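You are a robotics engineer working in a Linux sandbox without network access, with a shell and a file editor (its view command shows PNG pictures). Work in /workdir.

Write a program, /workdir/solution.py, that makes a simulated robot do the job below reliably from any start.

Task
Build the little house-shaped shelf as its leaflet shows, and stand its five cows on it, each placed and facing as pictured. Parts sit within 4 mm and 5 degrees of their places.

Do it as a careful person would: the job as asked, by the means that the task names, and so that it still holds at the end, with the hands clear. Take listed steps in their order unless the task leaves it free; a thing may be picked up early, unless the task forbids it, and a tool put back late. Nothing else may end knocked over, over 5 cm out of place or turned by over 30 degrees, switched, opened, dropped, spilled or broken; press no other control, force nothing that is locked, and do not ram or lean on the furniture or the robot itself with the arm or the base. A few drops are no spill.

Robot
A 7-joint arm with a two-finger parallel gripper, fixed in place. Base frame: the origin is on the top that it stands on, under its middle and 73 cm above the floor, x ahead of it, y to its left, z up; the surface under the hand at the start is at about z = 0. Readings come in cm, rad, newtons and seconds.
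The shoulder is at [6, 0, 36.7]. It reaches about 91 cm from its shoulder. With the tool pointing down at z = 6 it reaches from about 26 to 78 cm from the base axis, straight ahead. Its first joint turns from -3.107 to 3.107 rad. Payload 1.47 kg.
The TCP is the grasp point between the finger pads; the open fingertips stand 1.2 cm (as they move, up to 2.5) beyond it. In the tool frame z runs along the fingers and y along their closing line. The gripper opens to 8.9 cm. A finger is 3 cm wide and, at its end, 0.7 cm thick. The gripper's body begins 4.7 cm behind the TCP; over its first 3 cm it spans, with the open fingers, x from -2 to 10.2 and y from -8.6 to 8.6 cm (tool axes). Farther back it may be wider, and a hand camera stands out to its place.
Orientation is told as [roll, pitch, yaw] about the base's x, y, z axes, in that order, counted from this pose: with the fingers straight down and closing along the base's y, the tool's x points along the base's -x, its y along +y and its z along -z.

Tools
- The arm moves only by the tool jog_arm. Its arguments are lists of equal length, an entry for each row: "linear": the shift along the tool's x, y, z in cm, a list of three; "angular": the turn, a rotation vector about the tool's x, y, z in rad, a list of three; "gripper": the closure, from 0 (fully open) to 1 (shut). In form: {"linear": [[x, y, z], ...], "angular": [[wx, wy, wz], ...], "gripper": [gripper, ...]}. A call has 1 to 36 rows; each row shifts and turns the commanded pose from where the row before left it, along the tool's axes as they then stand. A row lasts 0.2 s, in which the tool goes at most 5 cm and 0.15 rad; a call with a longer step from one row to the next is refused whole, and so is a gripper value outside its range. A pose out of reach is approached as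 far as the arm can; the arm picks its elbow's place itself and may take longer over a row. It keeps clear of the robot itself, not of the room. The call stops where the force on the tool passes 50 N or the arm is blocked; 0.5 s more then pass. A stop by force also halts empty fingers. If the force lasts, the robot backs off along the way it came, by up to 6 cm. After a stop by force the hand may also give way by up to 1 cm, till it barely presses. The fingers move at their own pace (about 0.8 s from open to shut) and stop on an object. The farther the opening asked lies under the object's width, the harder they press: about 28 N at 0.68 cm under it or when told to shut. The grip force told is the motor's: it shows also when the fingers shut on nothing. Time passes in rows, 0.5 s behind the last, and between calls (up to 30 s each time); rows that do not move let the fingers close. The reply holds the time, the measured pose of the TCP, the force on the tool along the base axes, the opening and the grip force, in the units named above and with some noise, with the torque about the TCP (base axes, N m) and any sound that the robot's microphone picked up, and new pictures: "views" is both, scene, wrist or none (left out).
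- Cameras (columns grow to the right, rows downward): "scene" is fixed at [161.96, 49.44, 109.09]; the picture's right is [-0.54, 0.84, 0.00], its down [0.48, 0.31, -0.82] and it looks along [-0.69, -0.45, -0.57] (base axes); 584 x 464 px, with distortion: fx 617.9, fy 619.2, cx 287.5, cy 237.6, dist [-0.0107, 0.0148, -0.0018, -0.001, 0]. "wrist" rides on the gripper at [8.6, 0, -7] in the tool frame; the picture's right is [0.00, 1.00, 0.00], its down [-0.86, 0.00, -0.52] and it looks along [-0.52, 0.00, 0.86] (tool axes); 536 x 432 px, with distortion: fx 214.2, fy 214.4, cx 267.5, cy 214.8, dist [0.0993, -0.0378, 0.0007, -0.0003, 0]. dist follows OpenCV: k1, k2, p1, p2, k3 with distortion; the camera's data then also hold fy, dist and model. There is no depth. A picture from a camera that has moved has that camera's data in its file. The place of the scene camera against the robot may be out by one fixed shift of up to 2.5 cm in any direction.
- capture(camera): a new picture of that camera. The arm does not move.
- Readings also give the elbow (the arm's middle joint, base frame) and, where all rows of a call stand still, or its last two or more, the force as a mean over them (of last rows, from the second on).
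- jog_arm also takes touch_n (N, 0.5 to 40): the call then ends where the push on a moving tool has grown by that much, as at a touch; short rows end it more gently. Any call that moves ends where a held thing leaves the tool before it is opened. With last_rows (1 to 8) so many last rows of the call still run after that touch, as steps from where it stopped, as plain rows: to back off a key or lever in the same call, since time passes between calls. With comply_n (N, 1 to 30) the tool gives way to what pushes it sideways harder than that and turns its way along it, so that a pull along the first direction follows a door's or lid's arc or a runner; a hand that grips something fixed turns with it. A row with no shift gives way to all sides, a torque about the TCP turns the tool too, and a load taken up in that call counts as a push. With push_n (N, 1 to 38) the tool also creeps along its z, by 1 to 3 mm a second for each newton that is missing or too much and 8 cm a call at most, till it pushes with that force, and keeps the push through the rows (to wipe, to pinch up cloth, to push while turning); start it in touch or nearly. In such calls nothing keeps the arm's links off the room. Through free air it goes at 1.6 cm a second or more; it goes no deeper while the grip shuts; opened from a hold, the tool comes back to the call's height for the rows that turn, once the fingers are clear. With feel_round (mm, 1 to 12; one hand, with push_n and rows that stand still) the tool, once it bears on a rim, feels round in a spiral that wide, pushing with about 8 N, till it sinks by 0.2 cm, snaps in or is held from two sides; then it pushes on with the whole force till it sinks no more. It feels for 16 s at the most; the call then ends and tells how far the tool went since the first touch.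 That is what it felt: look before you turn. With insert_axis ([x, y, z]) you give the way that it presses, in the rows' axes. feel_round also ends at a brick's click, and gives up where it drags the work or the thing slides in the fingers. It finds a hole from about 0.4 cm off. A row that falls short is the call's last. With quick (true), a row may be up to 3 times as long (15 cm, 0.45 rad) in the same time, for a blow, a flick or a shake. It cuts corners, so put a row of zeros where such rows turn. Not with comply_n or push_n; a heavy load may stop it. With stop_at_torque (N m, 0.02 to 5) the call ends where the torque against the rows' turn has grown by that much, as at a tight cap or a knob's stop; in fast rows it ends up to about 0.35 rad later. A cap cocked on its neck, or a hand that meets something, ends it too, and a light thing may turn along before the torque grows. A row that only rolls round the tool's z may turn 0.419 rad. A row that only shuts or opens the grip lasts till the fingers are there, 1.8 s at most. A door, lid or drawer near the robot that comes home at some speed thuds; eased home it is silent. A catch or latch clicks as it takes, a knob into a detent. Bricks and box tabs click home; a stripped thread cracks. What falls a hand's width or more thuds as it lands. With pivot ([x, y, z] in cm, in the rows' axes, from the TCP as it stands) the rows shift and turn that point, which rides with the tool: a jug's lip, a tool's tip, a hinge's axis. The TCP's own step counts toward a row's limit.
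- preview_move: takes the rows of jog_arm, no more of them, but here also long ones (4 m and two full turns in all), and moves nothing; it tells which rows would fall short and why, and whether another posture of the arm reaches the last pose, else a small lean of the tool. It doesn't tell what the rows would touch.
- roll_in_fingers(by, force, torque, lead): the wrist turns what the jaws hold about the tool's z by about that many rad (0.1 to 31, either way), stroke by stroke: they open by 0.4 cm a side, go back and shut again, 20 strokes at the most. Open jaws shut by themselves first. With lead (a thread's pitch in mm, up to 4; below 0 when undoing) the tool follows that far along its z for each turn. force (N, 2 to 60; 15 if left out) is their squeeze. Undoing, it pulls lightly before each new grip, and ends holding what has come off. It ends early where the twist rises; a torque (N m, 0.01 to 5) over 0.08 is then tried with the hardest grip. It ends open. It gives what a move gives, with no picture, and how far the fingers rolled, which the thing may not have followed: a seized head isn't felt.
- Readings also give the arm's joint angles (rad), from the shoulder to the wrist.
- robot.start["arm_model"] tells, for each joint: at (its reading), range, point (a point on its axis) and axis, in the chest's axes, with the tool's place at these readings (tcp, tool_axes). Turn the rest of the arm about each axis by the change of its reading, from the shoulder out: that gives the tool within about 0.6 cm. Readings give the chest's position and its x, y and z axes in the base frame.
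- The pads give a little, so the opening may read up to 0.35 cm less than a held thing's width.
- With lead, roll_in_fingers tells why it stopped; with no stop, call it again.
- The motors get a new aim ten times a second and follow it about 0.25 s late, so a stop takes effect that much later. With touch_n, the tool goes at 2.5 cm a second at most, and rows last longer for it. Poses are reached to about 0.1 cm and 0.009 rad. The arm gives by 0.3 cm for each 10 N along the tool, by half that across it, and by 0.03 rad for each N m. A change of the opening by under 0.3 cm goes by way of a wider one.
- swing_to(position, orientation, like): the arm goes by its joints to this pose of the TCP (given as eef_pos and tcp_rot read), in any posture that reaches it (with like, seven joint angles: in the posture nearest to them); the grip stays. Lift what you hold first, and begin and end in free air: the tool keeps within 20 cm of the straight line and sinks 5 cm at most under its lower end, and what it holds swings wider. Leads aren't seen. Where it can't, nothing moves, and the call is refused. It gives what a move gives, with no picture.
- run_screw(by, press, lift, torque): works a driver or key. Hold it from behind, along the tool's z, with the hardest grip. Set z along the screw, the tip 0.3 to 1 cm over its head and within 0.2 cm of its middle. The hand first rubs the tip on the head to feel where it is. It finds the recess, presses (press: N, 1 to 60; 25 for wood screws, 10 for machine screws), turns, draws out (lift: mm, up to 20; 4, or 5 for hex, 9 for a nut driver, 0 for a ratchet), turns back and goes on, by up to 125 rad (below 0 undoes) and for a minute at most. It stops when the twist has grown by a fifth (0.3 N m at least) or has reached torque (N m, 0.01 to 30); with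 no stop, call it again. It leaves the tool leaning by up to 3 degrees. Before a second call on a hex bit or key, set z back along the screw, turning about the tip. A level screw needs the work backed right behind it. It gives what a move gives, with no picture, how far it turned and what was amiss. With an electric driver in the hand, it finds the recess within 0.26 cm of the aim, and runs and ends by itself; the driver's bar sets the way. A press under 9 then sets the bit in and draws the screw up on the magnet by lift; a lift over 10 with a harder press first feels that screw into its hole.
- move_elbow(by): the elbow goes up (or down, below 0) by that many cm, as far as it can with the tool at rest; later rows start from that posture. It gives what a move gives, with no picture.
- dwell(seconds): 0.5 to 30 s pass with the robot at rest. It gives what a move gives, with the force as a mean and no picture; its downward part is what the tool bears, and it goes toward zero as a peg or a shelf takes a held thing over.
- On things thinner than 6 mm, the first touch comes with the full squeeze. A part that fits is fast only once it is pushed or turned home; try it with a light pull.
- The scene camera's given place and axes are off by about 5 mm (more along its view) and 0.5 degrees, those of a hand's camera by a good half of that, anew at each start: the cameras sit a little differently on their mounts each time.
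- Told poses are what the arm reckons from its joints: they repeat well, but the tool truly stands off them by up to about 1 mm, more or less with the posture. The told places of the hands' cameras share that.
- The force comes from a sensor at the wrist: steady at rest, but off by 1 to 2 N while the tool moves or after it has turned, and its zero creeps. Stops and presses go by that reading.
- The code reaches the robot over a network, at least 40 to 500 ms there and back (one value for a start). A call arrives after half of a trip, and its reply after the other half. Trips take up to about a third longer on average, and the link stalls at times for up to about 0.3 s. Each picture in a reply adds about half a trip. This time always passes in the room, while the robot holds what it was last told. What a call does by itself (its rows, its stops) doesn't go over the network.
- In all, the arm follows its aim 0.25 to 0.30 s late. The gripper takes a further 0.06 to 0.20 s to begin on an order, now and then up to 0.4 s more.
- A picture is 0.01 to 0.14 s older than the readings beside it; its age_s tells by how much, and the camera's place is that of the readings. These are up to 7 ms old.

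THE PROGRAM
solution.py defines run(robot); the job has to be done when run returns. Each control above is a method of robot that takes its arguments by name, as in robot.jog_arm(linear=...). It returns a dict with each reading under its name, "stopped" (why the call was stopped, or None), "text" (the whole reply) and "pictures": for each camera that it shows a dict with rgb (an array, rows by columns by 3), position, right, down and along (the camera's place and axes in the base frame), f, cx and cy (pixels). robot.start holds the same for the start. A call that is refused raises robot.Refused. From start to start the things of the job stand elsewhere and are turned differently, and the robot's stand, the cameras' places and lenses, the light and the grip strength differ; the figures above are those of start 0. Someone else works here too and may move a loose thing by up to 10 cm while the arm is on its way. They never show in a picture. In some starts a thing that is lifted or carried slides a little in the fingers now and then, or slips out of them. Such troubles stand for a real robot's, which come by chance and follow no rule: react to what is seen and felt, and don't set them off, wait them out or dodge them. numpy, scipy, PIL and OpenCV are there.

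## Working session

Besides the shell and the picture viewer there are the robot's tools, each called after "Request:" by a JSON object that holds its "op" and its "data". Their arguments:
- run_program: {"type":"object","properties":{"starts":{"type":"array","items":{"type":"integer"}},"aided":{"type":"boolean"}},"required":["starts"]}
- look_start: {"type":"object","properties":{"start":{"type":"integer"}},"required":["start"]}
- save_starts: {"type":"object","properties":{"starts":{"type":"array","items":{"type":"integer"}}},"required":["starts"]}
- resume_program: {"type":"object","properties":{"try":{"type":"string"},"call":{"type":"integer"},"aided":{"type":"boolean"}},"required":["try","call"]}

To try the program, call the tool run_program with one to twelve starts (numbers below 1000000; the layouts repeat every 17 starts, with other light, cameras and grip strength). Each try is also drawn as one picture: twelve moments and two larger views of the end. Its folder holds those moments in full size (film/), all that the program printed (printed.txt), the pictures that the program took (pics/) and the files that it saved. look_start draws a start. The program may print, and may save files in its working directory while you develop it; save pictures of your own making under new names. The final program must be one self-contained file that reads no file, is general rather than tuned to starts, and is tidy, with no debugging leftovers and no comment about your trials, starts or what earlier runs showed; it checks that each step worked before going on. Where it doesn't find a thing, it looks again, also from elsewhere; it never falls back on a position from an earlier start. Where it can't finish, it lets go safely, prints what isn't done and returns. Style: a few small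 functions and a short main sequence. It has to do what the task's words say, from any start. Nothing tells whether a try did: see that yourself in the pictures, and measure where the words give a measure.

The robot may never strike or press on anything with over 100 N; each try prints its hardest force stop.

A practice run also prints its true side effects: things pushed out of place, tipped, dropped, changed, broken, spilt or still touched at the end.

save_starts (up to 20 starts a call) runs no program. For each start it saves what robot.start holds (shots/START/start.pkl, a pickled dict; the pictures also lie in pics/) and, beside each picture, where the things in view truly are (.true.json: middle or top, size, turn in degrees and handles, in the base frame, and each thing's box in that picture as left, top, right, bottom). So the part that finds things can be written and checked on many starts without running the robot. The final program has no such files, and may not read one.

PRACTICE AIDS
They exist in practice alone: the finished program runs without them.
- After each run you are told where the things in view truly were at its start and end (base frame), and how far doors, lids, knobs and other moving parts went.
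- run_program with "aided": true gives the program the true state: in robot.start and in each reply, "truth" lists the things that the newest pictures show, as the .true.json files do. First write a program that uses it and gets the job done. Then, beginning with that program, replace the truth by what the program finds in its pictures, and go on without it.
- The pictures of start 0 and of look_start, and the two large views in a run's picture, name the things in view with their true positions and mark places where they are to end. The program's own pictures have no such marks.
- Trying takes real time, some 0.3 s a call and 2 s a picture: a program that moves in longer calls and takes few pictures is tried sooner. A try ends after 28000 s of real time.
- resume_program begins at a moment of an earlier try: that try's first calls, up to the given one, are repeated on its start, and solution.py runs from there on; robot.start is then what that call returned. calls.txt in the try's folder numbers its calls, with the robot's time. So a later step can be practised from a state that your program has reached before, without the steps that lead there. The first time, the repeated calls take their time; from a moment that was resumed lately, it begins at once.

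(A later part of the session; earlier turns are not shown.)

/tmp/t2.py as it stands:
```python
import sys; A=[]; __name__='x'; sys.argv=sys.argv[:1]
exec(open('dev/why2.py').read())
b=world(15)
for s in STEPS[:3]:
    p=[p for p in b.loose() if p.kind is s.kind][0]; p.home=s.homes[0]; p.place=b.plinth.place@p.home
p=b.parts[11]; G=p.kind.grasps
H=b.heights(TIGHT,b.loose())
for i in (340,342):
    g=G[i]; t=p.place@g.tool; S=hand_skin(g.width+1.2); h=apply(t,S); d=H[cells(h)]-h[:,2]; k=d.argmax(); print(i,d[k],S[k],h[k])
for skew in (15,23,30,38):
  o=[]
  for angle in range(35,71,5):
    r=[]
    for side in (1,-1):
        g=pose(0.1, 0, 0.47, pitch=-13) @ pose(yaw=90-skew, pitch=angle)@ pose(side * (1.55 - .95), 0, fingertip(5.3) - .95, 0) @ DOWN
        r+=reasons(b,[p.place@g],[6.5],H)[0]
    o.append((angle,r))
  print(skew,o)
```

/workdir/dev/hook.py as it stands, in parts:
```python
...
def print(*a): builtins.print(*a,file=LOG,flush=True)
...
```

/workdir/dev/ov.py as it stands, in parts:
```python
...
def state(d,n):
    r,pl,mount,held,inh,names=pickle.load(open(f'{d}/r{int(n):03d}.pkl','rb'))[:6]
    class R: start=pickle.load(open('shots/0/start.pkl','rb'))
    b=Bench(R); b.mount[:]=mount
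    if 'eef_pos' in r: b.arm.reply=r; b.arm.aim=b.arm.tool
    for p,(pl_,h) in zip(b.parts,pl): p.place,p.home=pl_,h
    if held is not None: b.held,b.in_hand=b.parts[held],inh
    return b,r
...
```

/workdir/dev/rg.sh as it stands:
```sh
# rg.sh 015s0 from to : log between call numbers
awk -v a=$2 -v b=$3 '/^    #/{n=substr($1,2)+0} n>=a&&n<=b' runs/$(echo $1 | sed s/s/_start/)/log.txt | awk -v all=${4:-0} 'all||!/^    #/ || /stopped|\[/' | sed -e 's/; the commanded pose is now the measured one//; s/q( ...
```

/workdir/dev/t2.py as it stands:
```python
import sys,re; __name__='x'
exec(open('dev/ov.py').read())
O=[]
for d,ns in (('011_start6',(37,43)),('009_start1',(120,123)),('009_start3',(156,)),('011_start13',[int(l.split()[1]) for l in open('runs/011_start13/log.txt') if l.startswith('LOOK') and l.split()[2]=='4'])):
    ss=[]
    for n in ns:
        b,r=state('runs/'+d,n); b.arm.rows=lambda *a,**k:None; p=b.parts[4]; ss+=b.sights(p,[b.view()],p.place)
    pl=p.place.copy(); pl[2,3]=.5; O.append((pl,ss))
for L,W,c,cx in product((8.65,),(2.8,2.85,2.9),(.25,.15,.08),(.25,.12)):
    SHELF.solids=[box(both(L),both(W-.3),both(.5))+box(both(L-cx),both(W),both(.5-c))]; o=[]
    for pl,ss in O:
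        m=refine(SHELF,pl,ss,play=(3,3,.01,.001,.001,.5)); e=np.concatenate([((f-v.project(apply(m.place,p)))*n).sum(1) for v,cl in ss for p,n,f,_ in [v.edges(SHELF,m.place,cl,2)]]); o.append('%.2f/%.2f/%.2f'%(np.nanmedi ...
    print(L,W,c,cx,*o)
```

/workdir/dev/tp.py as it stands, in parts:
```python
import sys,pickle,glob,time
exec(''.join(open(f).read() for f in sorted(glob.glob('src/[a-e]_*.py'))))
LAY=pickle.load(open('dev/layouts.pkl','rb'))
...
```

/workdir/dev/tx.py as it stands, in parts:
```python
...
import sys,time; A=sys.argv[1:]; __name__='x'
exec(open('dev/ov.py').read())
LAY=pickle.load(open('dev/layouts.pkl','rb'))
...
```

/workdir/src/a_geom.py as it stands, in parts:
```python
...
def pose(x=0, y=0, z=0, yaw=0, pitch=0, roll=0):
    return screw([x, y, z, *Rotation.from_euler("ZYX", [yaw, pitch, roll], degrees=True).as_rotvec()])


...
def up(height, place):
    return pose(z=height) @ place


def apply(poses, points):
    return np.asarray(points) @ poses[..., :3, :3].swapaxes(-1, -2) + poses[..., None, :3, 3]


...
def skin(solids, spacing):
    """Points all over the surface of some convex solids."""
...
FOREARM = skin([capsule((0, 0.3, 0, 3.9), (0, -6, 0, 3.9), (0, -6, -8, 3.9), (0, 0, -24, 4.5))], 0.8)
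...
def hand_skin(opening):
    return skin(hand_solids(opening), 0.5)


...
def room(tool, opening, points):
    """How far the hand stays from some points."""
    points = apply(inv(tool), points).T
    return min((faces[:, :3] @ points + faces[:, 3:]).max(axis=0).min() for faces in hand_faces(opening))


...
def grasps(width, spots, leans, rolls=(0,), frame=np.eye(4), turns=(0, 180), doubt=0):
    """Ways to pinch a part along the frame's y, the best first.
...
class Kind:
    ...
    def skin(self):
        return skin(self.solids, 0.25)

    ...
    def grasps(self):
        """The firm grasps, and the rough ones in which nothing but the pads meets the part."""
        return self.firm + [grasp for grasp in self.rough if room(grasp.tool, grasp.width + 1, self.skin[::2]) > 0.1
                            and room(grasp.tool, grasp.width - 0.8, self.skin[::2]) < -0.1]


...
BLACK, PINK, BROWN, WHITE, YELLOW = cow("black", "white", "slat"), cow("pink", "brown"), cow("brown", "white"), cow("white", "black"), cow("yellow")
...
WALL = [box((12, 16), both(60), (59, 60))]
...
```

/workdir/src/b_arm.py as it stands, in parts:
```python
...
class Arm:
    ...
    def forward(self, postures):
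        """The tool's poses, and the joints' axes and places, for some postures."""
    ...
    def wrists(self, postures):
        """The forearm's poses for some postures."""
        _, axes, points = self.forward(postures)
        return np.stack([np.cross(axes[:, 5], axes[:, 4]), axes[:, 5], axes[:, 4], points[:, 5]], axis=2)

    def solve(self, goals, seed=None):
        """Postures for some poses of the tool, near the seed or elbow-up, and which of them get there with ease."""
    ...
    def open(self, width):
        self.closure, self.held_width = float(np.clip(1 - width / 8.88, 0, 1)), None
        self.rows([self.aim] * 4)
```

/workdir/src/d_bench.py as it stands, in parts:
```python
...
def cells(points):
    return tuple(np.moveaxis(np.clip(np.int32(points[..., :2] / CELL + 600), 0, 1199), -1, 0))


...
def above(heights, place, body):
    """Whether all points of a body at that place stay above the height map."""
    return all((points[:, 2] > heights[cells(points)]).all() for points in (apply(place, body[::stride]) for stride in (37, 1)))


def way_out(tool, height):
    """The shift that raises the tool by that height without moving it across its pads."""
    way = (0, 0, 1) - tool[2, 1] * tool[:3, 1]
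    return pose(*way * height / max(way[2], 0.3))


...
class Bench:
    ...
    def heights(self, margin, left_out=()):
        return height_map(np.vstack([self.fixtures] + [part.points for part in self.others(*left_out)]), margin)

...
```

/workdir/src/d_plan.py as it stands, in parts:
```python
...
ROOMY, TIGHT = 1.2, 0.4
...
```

```bash
cd /workdir; grep -e '#65[89] ' -e '#66[0-4] ' -e '#669 ' -e '#67[0-3] ' -e '#69[7-9] ' -e '#70[0-6] ' runs/018_start24/log.txt | grep '^    #' | sed 's/F([^)]*)//' | cut -c5-330; grep -n -i -m12 'refus' runs/018_start24/calls.txt | cut -c1-300; grep -c 'out of reach' runs/01[68]_*/log.txt | tr '\n' ' '; echo; grep -c 'jog 30 ' runs/01[68]_*/log.txt | tr '\n' ' '; sed -n 655,665p runs/018_start24/calls.txt | cut -c1-200
```

```text
#658 swi 0  t1301 (28.79 -29.88 23.42)  w 3.2 0.0 q(-1.0 -0.3 0.1 2.7 -0.4 0.6 1.6)  
#659 swi 0  t1303 (40.89 -9.15 21.65)  w 3.2 0.1 q(-0.6 -0.4 0.3 2.9 -1.4 0.2 2.0)  
#660 jog 30  t1309 (27.32 8.20 14.91)  w 3.2 0.0 q(-0.3 -0.5 0.4 3.1 -2.0 -0.2 2.2)  ["out of reach, approached as far as the arm can: row 26 (row 26: the arm would meet the robot's body; short by 0.7 cm and 0.035 rad)"]
#661 jog 2  t1310 (27.79 8.38 9.98)  w 3.2 0.0 q(0.5 -0.1 -0.3 3.0 -2.5 0.2 2.8)  
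#662 jog 1 views=wrist t1311 (27.79 8.38 9.95)  w 3.2 0.1 q(0.5 -0.1 -0.3 3.0 -2.5 0.2 2.8)  
#663 jog 1  t1312 (27.65 8.31 9.96)  w 3.2 0.1 q(0.5 -0.1 -0.3 3.0 -2.5 0.2 2.8)  
#664 jog 14 touch=6 t1316 (28.19 8.45 4.40)  w 3.2 0.0 q(0.2 0.2 0.2 2.9 -2.7 0.4 3.1)  
#669 swi 0  t1327 (37.41 -5.54 20.68)  w 0.4 0.1 q(-0.5 -0.5 0.3 3.0 -1.3 0.1 2.2)  
#670 swi 0  t1329 (26.52 -24.08 22.74)  w 0.4 0.1 q(-1.0 -0.6 0.2 3.1 -0.2 0.3 1.9)  
#671 jog 30  t1336 (19.26 -26.60 23.72)  w 0.4 0.1 q(-0.9 -0.9 -0.6 3.1 0.1 0.4 2.0)  
#672 jog 1 views=wrist t1336 (19.26 -26.62 23.73)  w 0.4 0.1 q(-0.9 -0.9 -0.6 3.1 0.1 0.4 2.0)  
#673 jog 30  t1344 (21.36 -32.91 25.25)  w 0.4 0.1 q(-0.4 -0.4 -1.0 2.6 0.1 0.8 1.5)  
#697 jog 5  t1392 (22.97 8.51 6.27)  w 2.09 27.5 q(0.1 0.1 0.3 3.0 -2.8 0.2 3.0)  
#698 jog 7  t1394 (23.04 8.57 11.12)  w 2.09 28.1 q(0.1 -0.2 0.1 3.1 -2.4 -0.0 2.4)  ["out of reach, approached as far as the arm can: row 3 (row 3: the arm would meet the robot's body; short by 2.4 cm and 0.0 rad)"]
#699 swi 0  t1396 (40.01 9.98 30.17)  w 2.09 27.9 q(-0.4 -0.6 0.4 2.8 -2.0 -0.4 1.7)  
#700 jog 30  t1403 (50.70 -5.99 36.45)  w 2.09 27.9 q(-1.0 -0.5 0.7 2.5 -2.0 -0.2 1.3)  
#701 jog 30  t1410 (46.26 -25.61 35.01)  w 2.09 27.6 q(-2.1 -0.7 1.3 2.1 -2.4 -0.6 1.3)  
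#702 jog 30  t1417 (34.06 -33.27 28.06)  w 2.09 27.7 q(-2.9 -0.7 1.7 1.8 -2.6 -1.0 0.8)  
#703 jog 30  t1420 (30.58 -32.57 25.69)  w 2.09 27.7 q(-3.1 -1.0 1.6 1.9 -2.2 -1.3 0.2)  ['out of reach, approached as far as the arm can: row 13 (row 13: joint 1 at its end (1 is at the shoulder); short by 0.4 cm and 0.017 rad)']
#704 jog 1 views=wrist t1421 (30.59 -32.57 25.69)  w 2.09 27.7 q(-3.1 -1.0 1.6 1.9 -2.2 -1.3 0.2)  
#705 jog 1  t1422 (30.58 -32.65 25.77)  w 2.09 27.5 q(-3.1 -1.1 1.5 1.9 -2.2 -1.4 0.2)  
#706 jog 2  t1423 (30.62 -32.71 25.66)  w 2.09 28.4 q(-3.1 -1.1 1.5 1.9 -2.1 -1.4 0.2)  ['out of reach, approached as far as the arm can: row 1 (row 1: joint 1 at its end (1 is at the shoulder); short by 0.9 cm and 0.0 rad)']
runs/016_start17/log.txt:0 runs/016_start18/log.txt:0 runs/016_start19/log.txt:0 runs/016_start20/log.txt:1 runs/016_start21/log.txt:1 runs/016_start22/log.txt:13 runs/016_start23/log.txt:0 runs/016_start24/log.txt:0 runs/016_start25/log.txt:0 runs/016_start26/log.txt:0 runs/018_start18/log.txt:0 runs/018_start24/log.txt:4 runs/018_start26/log.txt:0 runs/018_start27/log.txt:0 runs/018_start28/log.txt:0 runs/018_start29/log.txt:1 runs/018_start30/log.txt:0 runs/018_start31/log.txt:0 runs/018_start32/log.txt:1 runs/018_start34/log.txt:1 
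runs/016_start17/log.txt:0 runs/016_start18/log.txt:0 runs/016_start19/log.txt:0 runs/016_start20/log.txt:2 runs/016_start21/log.txt:0 runs/016_start22/log.txt:0 runs/016_start23/log.txt:0 runs/016_start24/log.txt:0 runs/016_start25/log.txt:0 runs/016_start26/log.txt:0 runs/018_start18/log.txt:0 runs/018_start24/log.txt:19 runs/018_start26/log.txt:0 runs/018_start27/log.txt:0 runs/018_start28/log.txt:0 runs/018_start29/log.txt:0 runs/018_start30/log.txt:3 runs/018_start31/log.txt:0 runs/018_start32/log.txt:0 runs/018_start34/log.txt:8 655 1293.6 s swing_to
656 1294.5 s jog_arm
657 1298.8 s jog_arm
658 1300.8 s swing_to
659 1302.9 s swing_to
660 1309.0 s jog_arm
661 1310.2 s jog_arm
662 1311.1 s jog_arm
663 1312.5 s jog_arm
664 1316.0 s jog_arm
665 1318.1 s jog_arm
```

```bash
cd /workdir; for d in 016_start20 018_start24 018_start30 018_start34; do echo $d; grep -B1 --no-group-separator 'jog 30  t' runs/$d/log.txt | grep '^    #' | sed 's/F([^)]*) w [0-9. ]*//; s/ t[0-9]* / /' | cut -c5-85 | awk '{print}' | head -14; done; grep -h 'out of reach' runs/018_start{29,32,34}/log.txt runs/016_start2[012]/log.txt | sed 's/F([^)]*) w [0-9. ]*//; s/out of reach, approached as far as the arm can//' | cut -c5-200 | head -8
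```

```text
016_start20
#327 swi 0  (29.93 -25.04 22.79) q(-1.5 -0.3 0.5 2.7 0.6 0.8 1.5)  
#328 jog 30  (14.86 -22.16 15.88) q(-1.8 -0.6 0.6 3.0 0.8 0.7 2.7)  
#484 swi 0  (44.81 -8.08 12.03) q(-0.4 0.2 0.1 2.6 0.7 0.4 0.3)  
#485 jog 30  (38.82 -10.11 11.43) q(-0.3 0.1 0.2 2.7 1.8 0.0 1.2)  
018_start24
#164 swi 0  (13.19 -31.00 14.74) q(-1.1 -0.2 -0.3 2.9 0.2 0.2 1.3)  
#165 jog 30  (19.20 -26.64 23.72) q(-1.6 -0.8 0.3 3.0 1.1 0.8 1.4)  
#417 swi 0  (21.69 -27.54 24.57) q(-1.4 -0.5 0.1 2.8 0.7 0.8 0.4)  
#418 jog 30  (19.26 -26.67 23.73) q(-1.5 -0.7 0.2 3.0 1.1 0.7 1.4)  
#499 swi 0  (21.68 -26.38 24.15) q(-1.4 -0.6 0.1 2.9 0.7 0.8 0.4)  
#500 jog 30  (19.29 -26.71 23.79) q(-1.5 -0.7 0.2 3.0 1.1 0.7 1.4)  
#533 swi 0  (1.48 -51.67 6.49) q(-1.5 0.7 0.0 2.4 0.6 -0.6 1.1)  
#534 jog 30  (5.62 -47.99 9.99) q(-1.7 0.4 0.2 2.3 1.2 0.1 2.0)  
#615 jog 30  (19.23 -26.67 23.79) q(-1.5 -0.7 0.2 3.0 1.0 0.7 1.5)  
#652 swi 0  (23.99 -28.68 26.12) q(-1.3 -0.4 0.0 2.7 0.8 0.8 0.5)  
#653 jog 30  (19.20 -26.74 23.75) q(-1.5 -0.7 0.2 3.0 1.1 0.7 1.4)  
#659 swi 0  (40.89 -9.15 21.65) q(-0.6 -0.4 0.3 2.9 -1.4 0.2 2.0)  
#660 jog 30  (27.32 8.20 14.91) q(-0.3 -0.5 0.4 3.1 -2.0 -0.2 2.2)  ["out of reac
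#670 swi 0  (26.52 -24.08 22.74) q(-1.0 -0.6 0.2 3.1 -0.2 0.3 1.9)  
018_start30
#103 swi 0  (68.95 -0.67 30.46) q(-0.5 0.3 0.4 2.0 1.2 0.5 -0.6)  
#104 jog 30  (67.17 -8.45 30.33) q(-0.5 0.2 0.4 2.1 1.8 0.2 0.4)  
#105 jog 30  (58.36 -11.15 25.87) q(-0.8 0.2 0.7 2.3 1.7 -0.1 2.1)  
#106 jog 30  (47.22 -4.38 23.38) q(-1.4 0.3 1.4 2.2 2.7 -0.5 2.6)  
018_start34
#136 swi 0  (50.08 -46.79 28.96) q(-1.3 0.4 0.6 2.0 1.7 0.2 0.5)  
#137 jog 30  (43.41 -42.77 25.49) q(-1.6 0.3 0.9 2.1 2.2 -0.1 1.6)  
#318 swi 0  (14.04 -26.62 27.81) q(-0.9 -0.7 -0.3 2.8 -0.3 1.0 0.8)  
#319 jog 30  (12.96 -27.12 26.92) q(-1.1 -0.6 -0.2 2.8 -0.2 1.0 1.9)  
#546 jog 7  (36.51 -42.18 23.38) q(-1.3 0.3 0.1 2.1 0.9 0.9 -2.1)  
#547 jog 30  (32.72 -15.73 24.32) q(-0.9 -0.8 0.3 3.1 1.3 0.6 -1.7)  
#595 jog 5  (38.93 -16.60 15.54) q(1.2 -0.0 -1.8 3.0 2.8 0.9 2.9)  
#596 jog 30  (35.12 -5.20 11.54) q(1.3 -0.1 -1.9 2.9 1.7 0.6 2.1)  
#597 jog 30  (28.18 -8.80 8.70) q(1.5 -0.1 -2.1 2.8 0.3 0.5 1.6)  
#598 jog 30  (32.64 -15.03 9.30) q(1.7 -0.2 -2.2 2.7 -0.9 0.5 0.8)  
#599 jog 30  (39.58 -11.62 9.93) q(1.8 -0.3 -2.2 2.7 -1.7 0.4 -0.3)  
#405 jog 1  t827 (53.48 -37.15 32.88) q(-0.9 1.1 0.3 0.5 0.2 2.0 0.9)  [': row 1 (row 1: the arm is stretched; short by 0.9 cm and 0.017 rad)']
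#306 jog 1  t588 (57.95 -37.60 33.33) q(-0.8 1.1 0.2 0.4 0.2 1.9 1.0)  [': row 1 (row 1: the arm is stretched; short by 1.0 cm and 0.035 rad)']
#548 jog 7  t1145 (32.70 -15.62 24.00) q(-0.9 -0.8 0.3 3.1 1.3 0.6 -1.7)  [": row 1 (row 1: the arm would meet the robot's body; short by 2.1 cm and 0.0 rad)"]
#332 jog 8 touch=6 t695 (15.38 -22.10 4.29) q(-1.7 0.4 0.7 2.8 1.8 -0.0 1.7)  [": row 8 (row 8: the arm would meet the robot's body; short by 0.3 cm and 0.0 rad)"]
#57 jog 4  t136 (83.21 -8.46 5.67) q(-0.1 1.3 0.0 1.0 -0.0 0.5 -1.6)  [": row 1 (row 1: the arm can't take that pose from this posture; short by 0.0 cm and 0.052 rad)"]
#287 jog 1  t550 (46.46 -34.23 31.05) q(-1.0 1.2 0.3 0.3 0.4 2.3 0.9)  [': row 1 (row 1: the arm is stretched; short by 0.4 cm and 0.017 rad)']
#399 jog 1  t706 (46.24 -33.31 13.08) q(-1.0 1.5 0.2 0.4 0.4 2.2 0.7)  [': row 1 (row 1: the arm is stretched; short by 0.4 cm and 0.0 rad)']
#401 jog 1  t708 (46.22 -33.29 13.01) q(-1.0 1.5 0.2 0.4 0.4 2.2 0.7)  [': row 1 (row 1: the arm is stretched; short by 0.3 cm and 0.0 rad)']
```

```bash
cd /workdir; sh dev/rg.sh 018s27 212 362 | grep -v -e 'TRUE' -e stock -e check | cut -c1-150 | head -44; sh dev/rg.sh 018s29 66 215 | grep -v -e 'TRUE' -e stock -e check | cut -c1-150 | head -30
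```

```text
verify#212 black 14 q0.82 v1.00 (.01 -.04 -.03)(-.4 .0 -1.8)
PLAN#212 pink cow : 11 DRAG park(64 -42 2)
find#219 pink c True  q0.88 v1.00 (.06 -.21 .00)(.0 -.0 -1.4) 
Setback: the fingers missed the pink cow
find#237 pink c True FALLEN q0.87 v1.00 (68.0 -49.5 2.4)(120 -0 0) [([68.0, -49.5, 2.4], 120.0, 0)]
PLAN#237 pink cow : 11 DRAG park(64 -43 2)
find#242 pink c True  q0.94 v1.00 (-.04 -.03 .00)(.0 .0 .1) 
#244 jog 36 touch=4 t476 (67.90 -48.63 6.36) F(-.5 .3 1.4) w .0 23.0  st 29 
find#263 pink c True FALLEN q0.89 v1.00 (66.4 -46.2 2.5)(-115 -85 57) [([66.2, -45.9, 2.1], 121.0, 69)]
PLAN#263 pink cow : 11 DRAG park(60 -41 3)
find#267 pink c True  q0.59 v1.00 (.18 -.11 -.00)(.0 .0 -4.6) 
#269 jog 31 touch=4 t539 (66.64 -46.43 7.36) F(.1 .6 .6) w .0 22.7  st 27 
find#287 pink c True FALLEN q0.84 v1.00 (61.7 -43.6 1.2)(51 -3 -86) [([61.7, -43.5, 1.3], 52.0, 85)]
PLAN#287 pink cow : 11 DRAG park(54 -44 1)
find#293 pink c True  q0.53 v1.00 (-.06 -.00 .00)(-.0 .0 -1.2) 
#295 jog 36 touch=4 t606 (61.79 -43.67 4.65) F(.6 -.2 .8) w .0 21.4  st 26 
find#314 pink c True FALLEN q0.67 v0.99 (54.3 -43.5 1.2)(53 -3 -86) [([54.2, -43.4, 1.3], 52.0, 91)]
PLAN#314 pink cow : 11 DRAG park(48 -38 1)
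find#319 pink c True  q0.43 v1.00 (-.04 .02 -.00)(.0 -.0 1.0) 
#321 jog 36 touch=4 t675 (54.30 -43.52 4.69) F(-.4 -.5 .8) w .0 22.7  st 25 
find#342 pink c True FALLEN q0.70 v1.00 (47.8 -38.5 1.2)(50 -3 -86) [([47.8, -38.3, 1.3], 52.0, 85)]
PLAN#342 pink cow : 11 g125 park(57 2 2)
find#349 pink c True  q0.83 v1.00 (.09 -.09 .00)(-.0 .0 2.2) 
#358 jog 17 touch=5 t763 (57.13 3.62 4.77) F(.0 -.1 .6) w 5.13 27.4  st 17 
find#361 pink c True  q0.92 v1.00 (-.30 -.15 .00)(-.0 -.0 5.0) 
PLAN#361 pink cow : 11 g4 home
push#66 to -.10 at (.077 .008 -.006) 
house#69 q0.52 v0.12 (.05 -.01 -.00)(-.0 -.0 -.1)
verify#69 side  6 q0.99 v0.51 (.13 .00 .04)(.0 .6 -.3)
PLAN#69 side board : 5 g497 park(73 -22 2)
find#76 side b True  q0.76 v0.86 (-.09 -.19 .04)(-.0 -.0 -.1) 
#79 jog 4  t177 (81.27 -13.46 3.72) F(.0 -.3 .8) w .0 21.4  st 4: the held thing left the tool 
Setback: the side board is not properly between the fingers
#81 jog 10  t179 (81.27 -13.41 3.78) F(.5 -.6 1.2) w .41 .1  st 1: the held thing left the tool 
house#86 q0.99 v1.00 (.20 -.07 -.00)(-.0 .0 .1)
find#94 side b True FALLEN q0.96 v1.00 (83.0 -22.7 1.8)(-98 -0 -0) [([82.9, -22.6, 1.7], .0, 90), ([57.7, -31.5, 9.4], 179.0, 0)]
PLAN#94 side board : 5 g500 park(73 -22 2)
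find#100 side b True  q0.96 v0.54 (-.00 -.06 .02)(.0 -.0 -.0) 
Setback: the side board is not properly between the fingers
#105 jog 10  t230 (83.44 -13.76 4.27) F(.2 -.6 1.5) w .41 .1  st 3: the held thing left the tool 
find#122 side b True FALLEN q0.83 v1.00 (84.8 -22.9 1.8)(-99 -0 0) [([84.8, -22.9, 1.7], -6.0, 90), ([57.7, -31.5, 9.4], 179.0, 0)]
PLAN#122 side board : 5 DRAG park(77 -20 2)
find#127 side b True  q0.70 v0.85 (-.14 .00 .01)(.0 -.0 -.8) 
#129 jog 29 touch=4 t283 (84.98 -22.94 5.35) F(.7 .3 1.2) w .0 21.9  st 20 
find#147 side b True FALLEN q0.91 v0.78 (77.3 -20.2 1.8)(-100 -0 -0) [([77.3, -20.2, 1.7], 96.0, 90), ([57.7, -31.5, 9.4], 179.0, 0)]
PLAN#147 side board : 5 g79 park(73 -22 2)
find#151 side b True  q0.98 v1.00 (-.00 -.01 .02)(-.0 .0 -.1) 
#153 jog 10 touch=6 t340 (77.60 -17.28 3.64) F(-.1 -.1 -.1) w 6.84 .2  st 10 
Setback: the fingers met something beside the side board
find#170 side b True FALLEN q0.84 v1.00 (77.5 -20.3 1.8)(-100 -0 -0) [([77.5, -20.3, 1.7], 95.0, 90), ([57.7, -31.5, 9.4], 179.0, 0)]
PLAN#170 side board : 5 g81 park(73 -22 2)
find#174 side b True  q0.96 v0.74 (-.04 -.02 .05)(.0 -.0 -.1) 
#183 jog 17 touch=5 t409 (72.82 -18.91 3.98) F(-.4 .4 .2) w 5.77 26.4  st 17 
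find#186 side b True  q0.99 v0.80 (.15 -.04 .03)(.0 -.0 .9) 
PLAN#186 side board : 5 g16 park(73 -22 2)
find#190 side b True  q1.00 v0.98 (-.03 .04 .04)(-.0 -.0 -.0) 
```

```bash
cd /workdir; cat > /tmp/t.py <<'E'
__name__='x'; src=open('dev/ov.py').read().replace("open(f).read() for","open(f).read().replace('-1.15, 0.55','-1.15, 0.1') for"); exec(src)
b,r=state('runs/018_start27',212); arm=b.arm; p=b.parts[11]
b.fixtures=np.vstack([b.fixtures,apply(b.leaflet.place,skin(WALL,.5))])
H=b.heights(TIGHT,[p]); print(p.place[:3,3], b.leaflet.place[:3,3])
T=np.array([p.place@g.tool for g in PINK.grasps]); Q,ok=arm.solve(T); Q2,ok2=arm.solve(up(4,T),Q)
for i,g in enumerate(PINK.grasps):
    if ok[i] and above(H,T[i],hand_skin(g.width+1.2)): print(i,g.width,g.doubt,Q[i].round(2),ok2[i],Q2[i,3].round(2),above(H,arm.wrists(Q[i:i+1])[0],FOREARM),T[i,2,0].round(2))
E
python /tmp/t.py | head -20; grep -h 'PLAN.*pink' runs/01[3-7]_start{10,27}/log.txt 2>/dev/null; cat dev/tp.sh; cat dev/tp.py
```

```text
[ 67.7407042  -49.36475813   2.38480715] [ 4.08001221e+01 -5.61199444e+01 -8.39494185e-03]
PLAN#155 pink cow : 11 DRAG park(64 -42 2)
PLAN#181 pink cow : 11 DRAG park(63 -43 2)
PLAN#206 pink cow : 11 g4 home
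export OMP_NUM_THREADS=1; (python dev/tp.py 0 2 4 6 8 10 12 14 16 > /tmp/o0 2>&1 & python dev/tp.py 1 3 5 7 9 11 13 15 > /tmp/o1 2>&1; wait); cat /tmp/o0 /tmp/o1 | sort -n -s
import sys,pickle,glob,time
exec(''.join(open(f).read() for f in sorted(glob.glob('src/[a-e]_*.py'))))
LAY=pickle.load(open('dev/layouts.pkl','rb'))
def world(n):
    class R: start=pickle.load(open(f'shots/{n}/start.pkl','rb'))
    b=Bench(R); tr=list(LAY[n])
    for p in b.parts:
        k=p.kind; key={'plinth':'green pl'}.get(k.name,k.name); ts=[t for t in tr if key in t['name']]
        if not ts: p.place=pose(b.plinth.place[0,3],b.plinth.place[1,3]-{5:34,10:33,15:30}[n],0,-90); continue
        t=ts[0]; tr.remove(t)
        p.place=pose(*t['centre'][:2],0,t['yaw']+{'side board':180,'slat':90,'leaflet':90}.get(k.name,0))@k.rests[k in(SIDE,SLAT)]
    b.fixtures=np.vstack([b.fixtures,apply(b.leaflet.place,skin(WALL,.5))]); b.racks=[(p.kind,p.place) for p in b.parts if p.kind in(SIDE,SLAT)]; v=View(R.start['pictures']['scene'],b.mount); v.label[:]=0; b.bare=cKDTree(bare_table(b,[v]))
    return b
if __name__=='__main__':
  for n in map(int,sys.argv[1:]):
    b=world(n); o=[]; t0=time.time()
    for s in STEPS:
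        p=min([p for p in b.parts if p.kind is s.kind and p.home is None],key=lambda p:abs(norm(p.place[:2,3])-50)); w=s.kind.name[:3]
        try:
            for i in range(6):
                act,p,g,park=plan(b,s,[]); w+=':'+p.kind.name[:3]*(p.kind is not s.kind)+('%d'%p.kind.grasps.index(g) if g.width else 'DRAG')
                if act is mount: break
                w+='P'; p.place=park
        except Setback as e:
            p=[p for p in b.loose() if p.kind is s.kind][0]
            w+=':FAIL%s'%[s.kind.firm.index(g) for g in ways_to_mount(b,s)]
        if p.kind is not s.kind: p=[p for p in b.loose() if p.kind is s.kind][0]
        p.home=s.homes[0]; p.place=b.plinth.place@p.home; o.append(w)
    print(n,round(time.time()-t0),' '.join(o),flush=True)
```

```bash
cd /workdir; cat >> /tmp/t.py <<'E'
for i in range(0,27,1):
    g=PINK.grasps[i]
    if i<7 or ok[i] or norm(arm.forward(Q[i:i+1])[0][0,:3,3]-T[i,:3,3])<2: print(i,Q[i].round(2),ok[i],norm(arm.forward(Q[i:i+1])[0][0,:3,3]-T[i,:3,3]).round(1),above(H,T[i],hand_skin(g.width+1.2)))
for lean in (36,40,45,50):
  for sp in ((-0.8,-1.2),(-1.2,-1.0),(-.3,-.8),(.3,-.8)):
    g=grasps(2,[sp],[lean])[0]; t=p.place@g.tool; q,o=arm.solve([t]); print(lean,sp,q[0,3].round(2),o,above(H,t,hand_skin(3.2)),round(room(g.tool,3,PINK.skin),2),round(room(g.tool,2,PINK.skin[PINK.skin[:,2]>1.5]),2))
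E
python /tmp/t.py; sh dev/rg.sh 018s27 219 224 1; grep '#22[12] ' runs/018_start27/log.txt | grep -o 'q(.*)'
```

```text
[ 67.7407042  -49.36475813   2.38480715] [ 4.08001221e+01 -5.61199444e+01 -8.39494185e-03]
0 [-0.68  1.42  0.    0.6  -0.    1.06  0.34] False 6.7 False
1 [-0.68  1.42  0.    0.6  -0.    1.06 -2.8 ] False 6.6 False
2 [-0.65  1.69 -0.06  0.2  -0.07  0.95  0.41] False 2.0 False
3 [-0.65  1.69 -0.06  0.21 -0.07  0.95 -2.73] False 1.9 False
4 [-0.62  1.44 -0.07  0.71 -0.2   0.56  0.55] True 0.0 False
5 [-0.62  1.43 -0.07  0.73 -0.2   0.55  0.55] True 0.0 False
6 [-0.62  1.44 -0.07  0.72 -0.2   0.56 -2.59] True 0.0 False
7 [-0.62  1.43 -0.07  0.74 -0.2   0.55 -2.59] True 0.0 False
8 [-0.6   1.37 -0.12  0.9  -0.29  0.38  0.66] True 0.0 False
9 [-0.6   1.36 -0.12  0.9  -0.29  0.38 -2.48] True 0.0 False
16 [-0.58  1.69 -0.18  0.21 -0.22  0.95  0.54] False 1.7 True
17 [-0.7   1.4   0.02  0.79  0.07  0.49  0.31] True 0.0 False
19 [-0.76  1.38  0.1   0.86  0.26  0.41  0.12] True 0.0 False
22 [-0.58  1.69 -0.18  0.22 -0.22  0.95 -2.6 ] False 1.7 True
23 [-0.7   1.4   0.02  0.8   0.07  0.48 -2.84] True 0.0 False
25 [-0.8   1.38  0.18  0.87  0.11  0.4  -2.95] True 0.0 False
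36 (-0.8, -1.2) 0.99 [ True] False 0.12 -0.12
36 (-1.2, -1.0) 0.96 [ True] False 0.32 0.27
36 (-0.3, -0.8) 1.05 [ True] False 0.12 -0.29
36 (0.3, -0.8) 1.09 [ True] False 0.12 -0.34
40 (-0.8, -1.2) 1.06 [ True] False 0.12 -0.32
40 (-1.2, -1.0) 1.03 [ True] False 0.14 0.06
40 (-0.3, -0.8) 1.11 [ True] False 0.12 -0.34
40 (0.3, -0.8) 1.15 [ True] True 0.12 -0.34
45 (-0.8, -1.2) 1.11 [ True] False 0.12 -0.34
45 (-1.2, -1.0) 1.09 [ True] False 0.12 -0.28
45 (-0.3, -0.8) 1.15 [ True] True 0.12 -0.34
45 (0.3, -0.8) 1.19 [ True] True 0.12 -0.36
50 (-0.8, -1.2) 1.14 [ True] False 0.12 -0.34
50 (-1.2, -1.0) 1.12 [ True] False 0.12 -0.34
50 (-0.3, -0.8) 1.19 [ True] True 0.12 -0.34
50 (0.3, -0.8) 1.23 [ True] True 0.12 -0.38
#219 jog 1 V t409 (67.74 -49.53 8.99) F(-.2 -.1 .0) w 6.03 .0   
check#219 pink c q0.89 v1.00 c0.00 (-.07 .21 .00)(-.0 -.0 -1.4)
find#219 pink c True  q0.88 v1.00 (.06 -.21 .00)(.0 -.0 -1.4) 
#220 jog 4  t412 (67.74 -49.53 8.98) F(-.1 -.1 .0) w .0 22.6   
#221 jog 34 touch=4 t419 (67.70 -49.74 6.06) F(-.0 .0 3.3) w .0 22.7   
Setback: the fingers missed the pink cow
#222 jog 4  t421 (67.71 -49.76 6.07) F(1.2 -.4 4.2) w .48 .0   
#223 jog 5  t423 (67.66 -49.81 7.55) F(.1 -.3 -.3) w .48 .0   
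#224 jog 1  t424 (67.64 -49.70 9.58) F(.5 -.3 -.3) w .48 .0   
q(-0.5 1.6 -0.4 0.4 -0.1 0.9 1.1)
q(-0.5 1.5 -0.4 0.5 -0.1 0.8 1.1)
```

```bash
cd /workdir; head -4 /tmp/t.py > /tmp/t2.py; cat >> /tmp/t2.py <<'E'
for yaw in (-10,-15,-20,-25):
 for lean in (24,30):
  for sp in ((-0.8,-1.2),(-1.2,-1.0)):
   for roll in (0,-8,8):
    g=grasps(2.6,[sp],[lean],[roll],frame=pose(-.5,yaw=yaw)@pose(.5))[0]; t=p.place@g.tool; q,o=arm.solve([t])
    if o[0] and above(H,t,hand_skin(3.8)): print(yaw,lean,sp,roll,q[0,3].round(2),round(room(g.tool,3.6,PINK.skin),2),round(room(g.tool,1.8,PINK.skin),2))
E
python /tmp/t2.py; rm -f v/a.png; python dev/ov.py v/a.png 018s27:219,263
```

```text
[ 67.7407042  -49.36475813   2.38480715] [ 4.08001221e+01 -5.61199444e+01 -8.39494185e-03]
```

View /workdir/v/a.png

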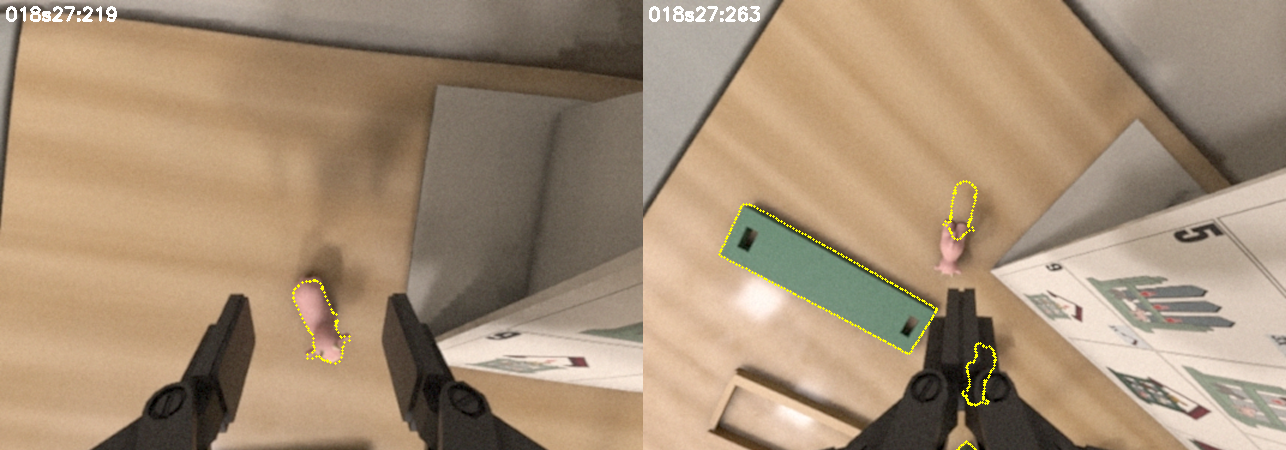

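```bash
cd /workdir; head -4 /tmp/t.py > /tmp/t2.py; cat >> /tmp/t2.py <<'E'
np.set_printoptions(suppress=True)
print(b.leaflet.place.round(2), apply(inv(b.leaflet.place),[p.place[:3,3]]))
for i in (4,5,8,17,18,19):
    g=PINK.grasps[i]; t=p.place@g.tool; S=hand_skin(3.2); P=apply(t,S); bad=P[:,2]<=H[cells(P)]
    print(i,bad.sum(),bad.any() and (S[bad].mean(0).round(1),P[bad].mean(0).round(1),apply(inv(b.leaflet.place),P[bad]).min(0).round(1),(H[cells(P)]-P[:,2]).max()))
E
python /tmp/t2.py
```

```text
[ 67.7407042  -49.36475813   2.38480715] [ 4.08001221e+01 -5.61199444e+01 -8.39494185e-03]
[[ -0.01   1.    -0.    40.8 ]
 [ -1.    -0.01   0.   -56.12]
 [  0.     0.     1.    -0.01]
 [  0.     0.     0.     1.  ]] [[-7.12452778 26.84766599  2.3661902 ]]
4 36 (array([-0. ,  6.3, -5. ]), array([ 61.6, -51.5,   8.4]), array([-5.8, 19.8,  6.8]), np.float64(3.826960145052446))
5 33 (array([-0.1,  6.3, -4.9]), array([ 61.6, -51.5,   8.4]), array([-5.9, 19.7,  6.9]), np.float64(3.419656750173097))
8 33 (array([-0.1,  6.2, -4.7]), array([ 61.6, -51.2,   8. ]), array([-6.2, 19.8,  6.7]), np.float64(2.715946559614416))
17 105 (array([ 0. ,  5.8, -5.7]), array([ 61. , -52. ,   7.9]), array([-6. , 18.8,  5.5]), np.float64(6.90134002322009))
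18 0 False
19 229 (array([ 0.4,  4.9, -6.6]), array([ 60.9, -52.1,   8. ]), array([-6.9, 17.8,  4.7]), np.float64(8.825473403295021))
```

```bash
cd /workdir; head -4 /tmp/t.py > /tmp/t2.py; cat >> /tmp/t2.py <<'E'
for lean in (30,34,38):
  for sp in ((-0.9,-1.2),(-1.2,-1.1)):
   for roll in (-12,12,-20,20):
    g=grasps(2,[sp],[lean],[roll])[0]; t=p.place@g.tool; q,o=arm.solve([t])
    if o[0] and above(H,t,hand_skin(3.2)): print(lean,sp,roll,q[0,3].round(2),above(H,way_out(t,4)@t,hand_skin(3.2)),above(H,arm.wrists(q)[0],FOREARM),round(room(g.tool,3,PINK.skin),2),round(room(g.tool,2,PINK.skin[PINK.skin[:,2]>1.5]),2))
E
python /tmp/t2.py
```

```text
[ 67.7407042  -49.36475813   2.38480715] [ 4.08001221e+01 -5.61199444e+01 -8.39494185e-03]
30 (-0.9, -1.2) 12 0.39 True True 0.28 0.1
34 (-0.9, -1.2) 12 0.73 True True 0.25 0.01
34 (-1.2, -1.1) 12 0.68 True True 0.25 0.12
38 (-0.9, -1.2) 12 0.86 True True 0.0 -0.08
38 (-0.9, -1.2) 20 0.69 True True 0.14 -0.21
38 (-1.2, -1.1) 12 0.83 True True 0.28 0.01
38 (-1.2, -1.1) 20 0.64 True True 0.13 -0.07
```

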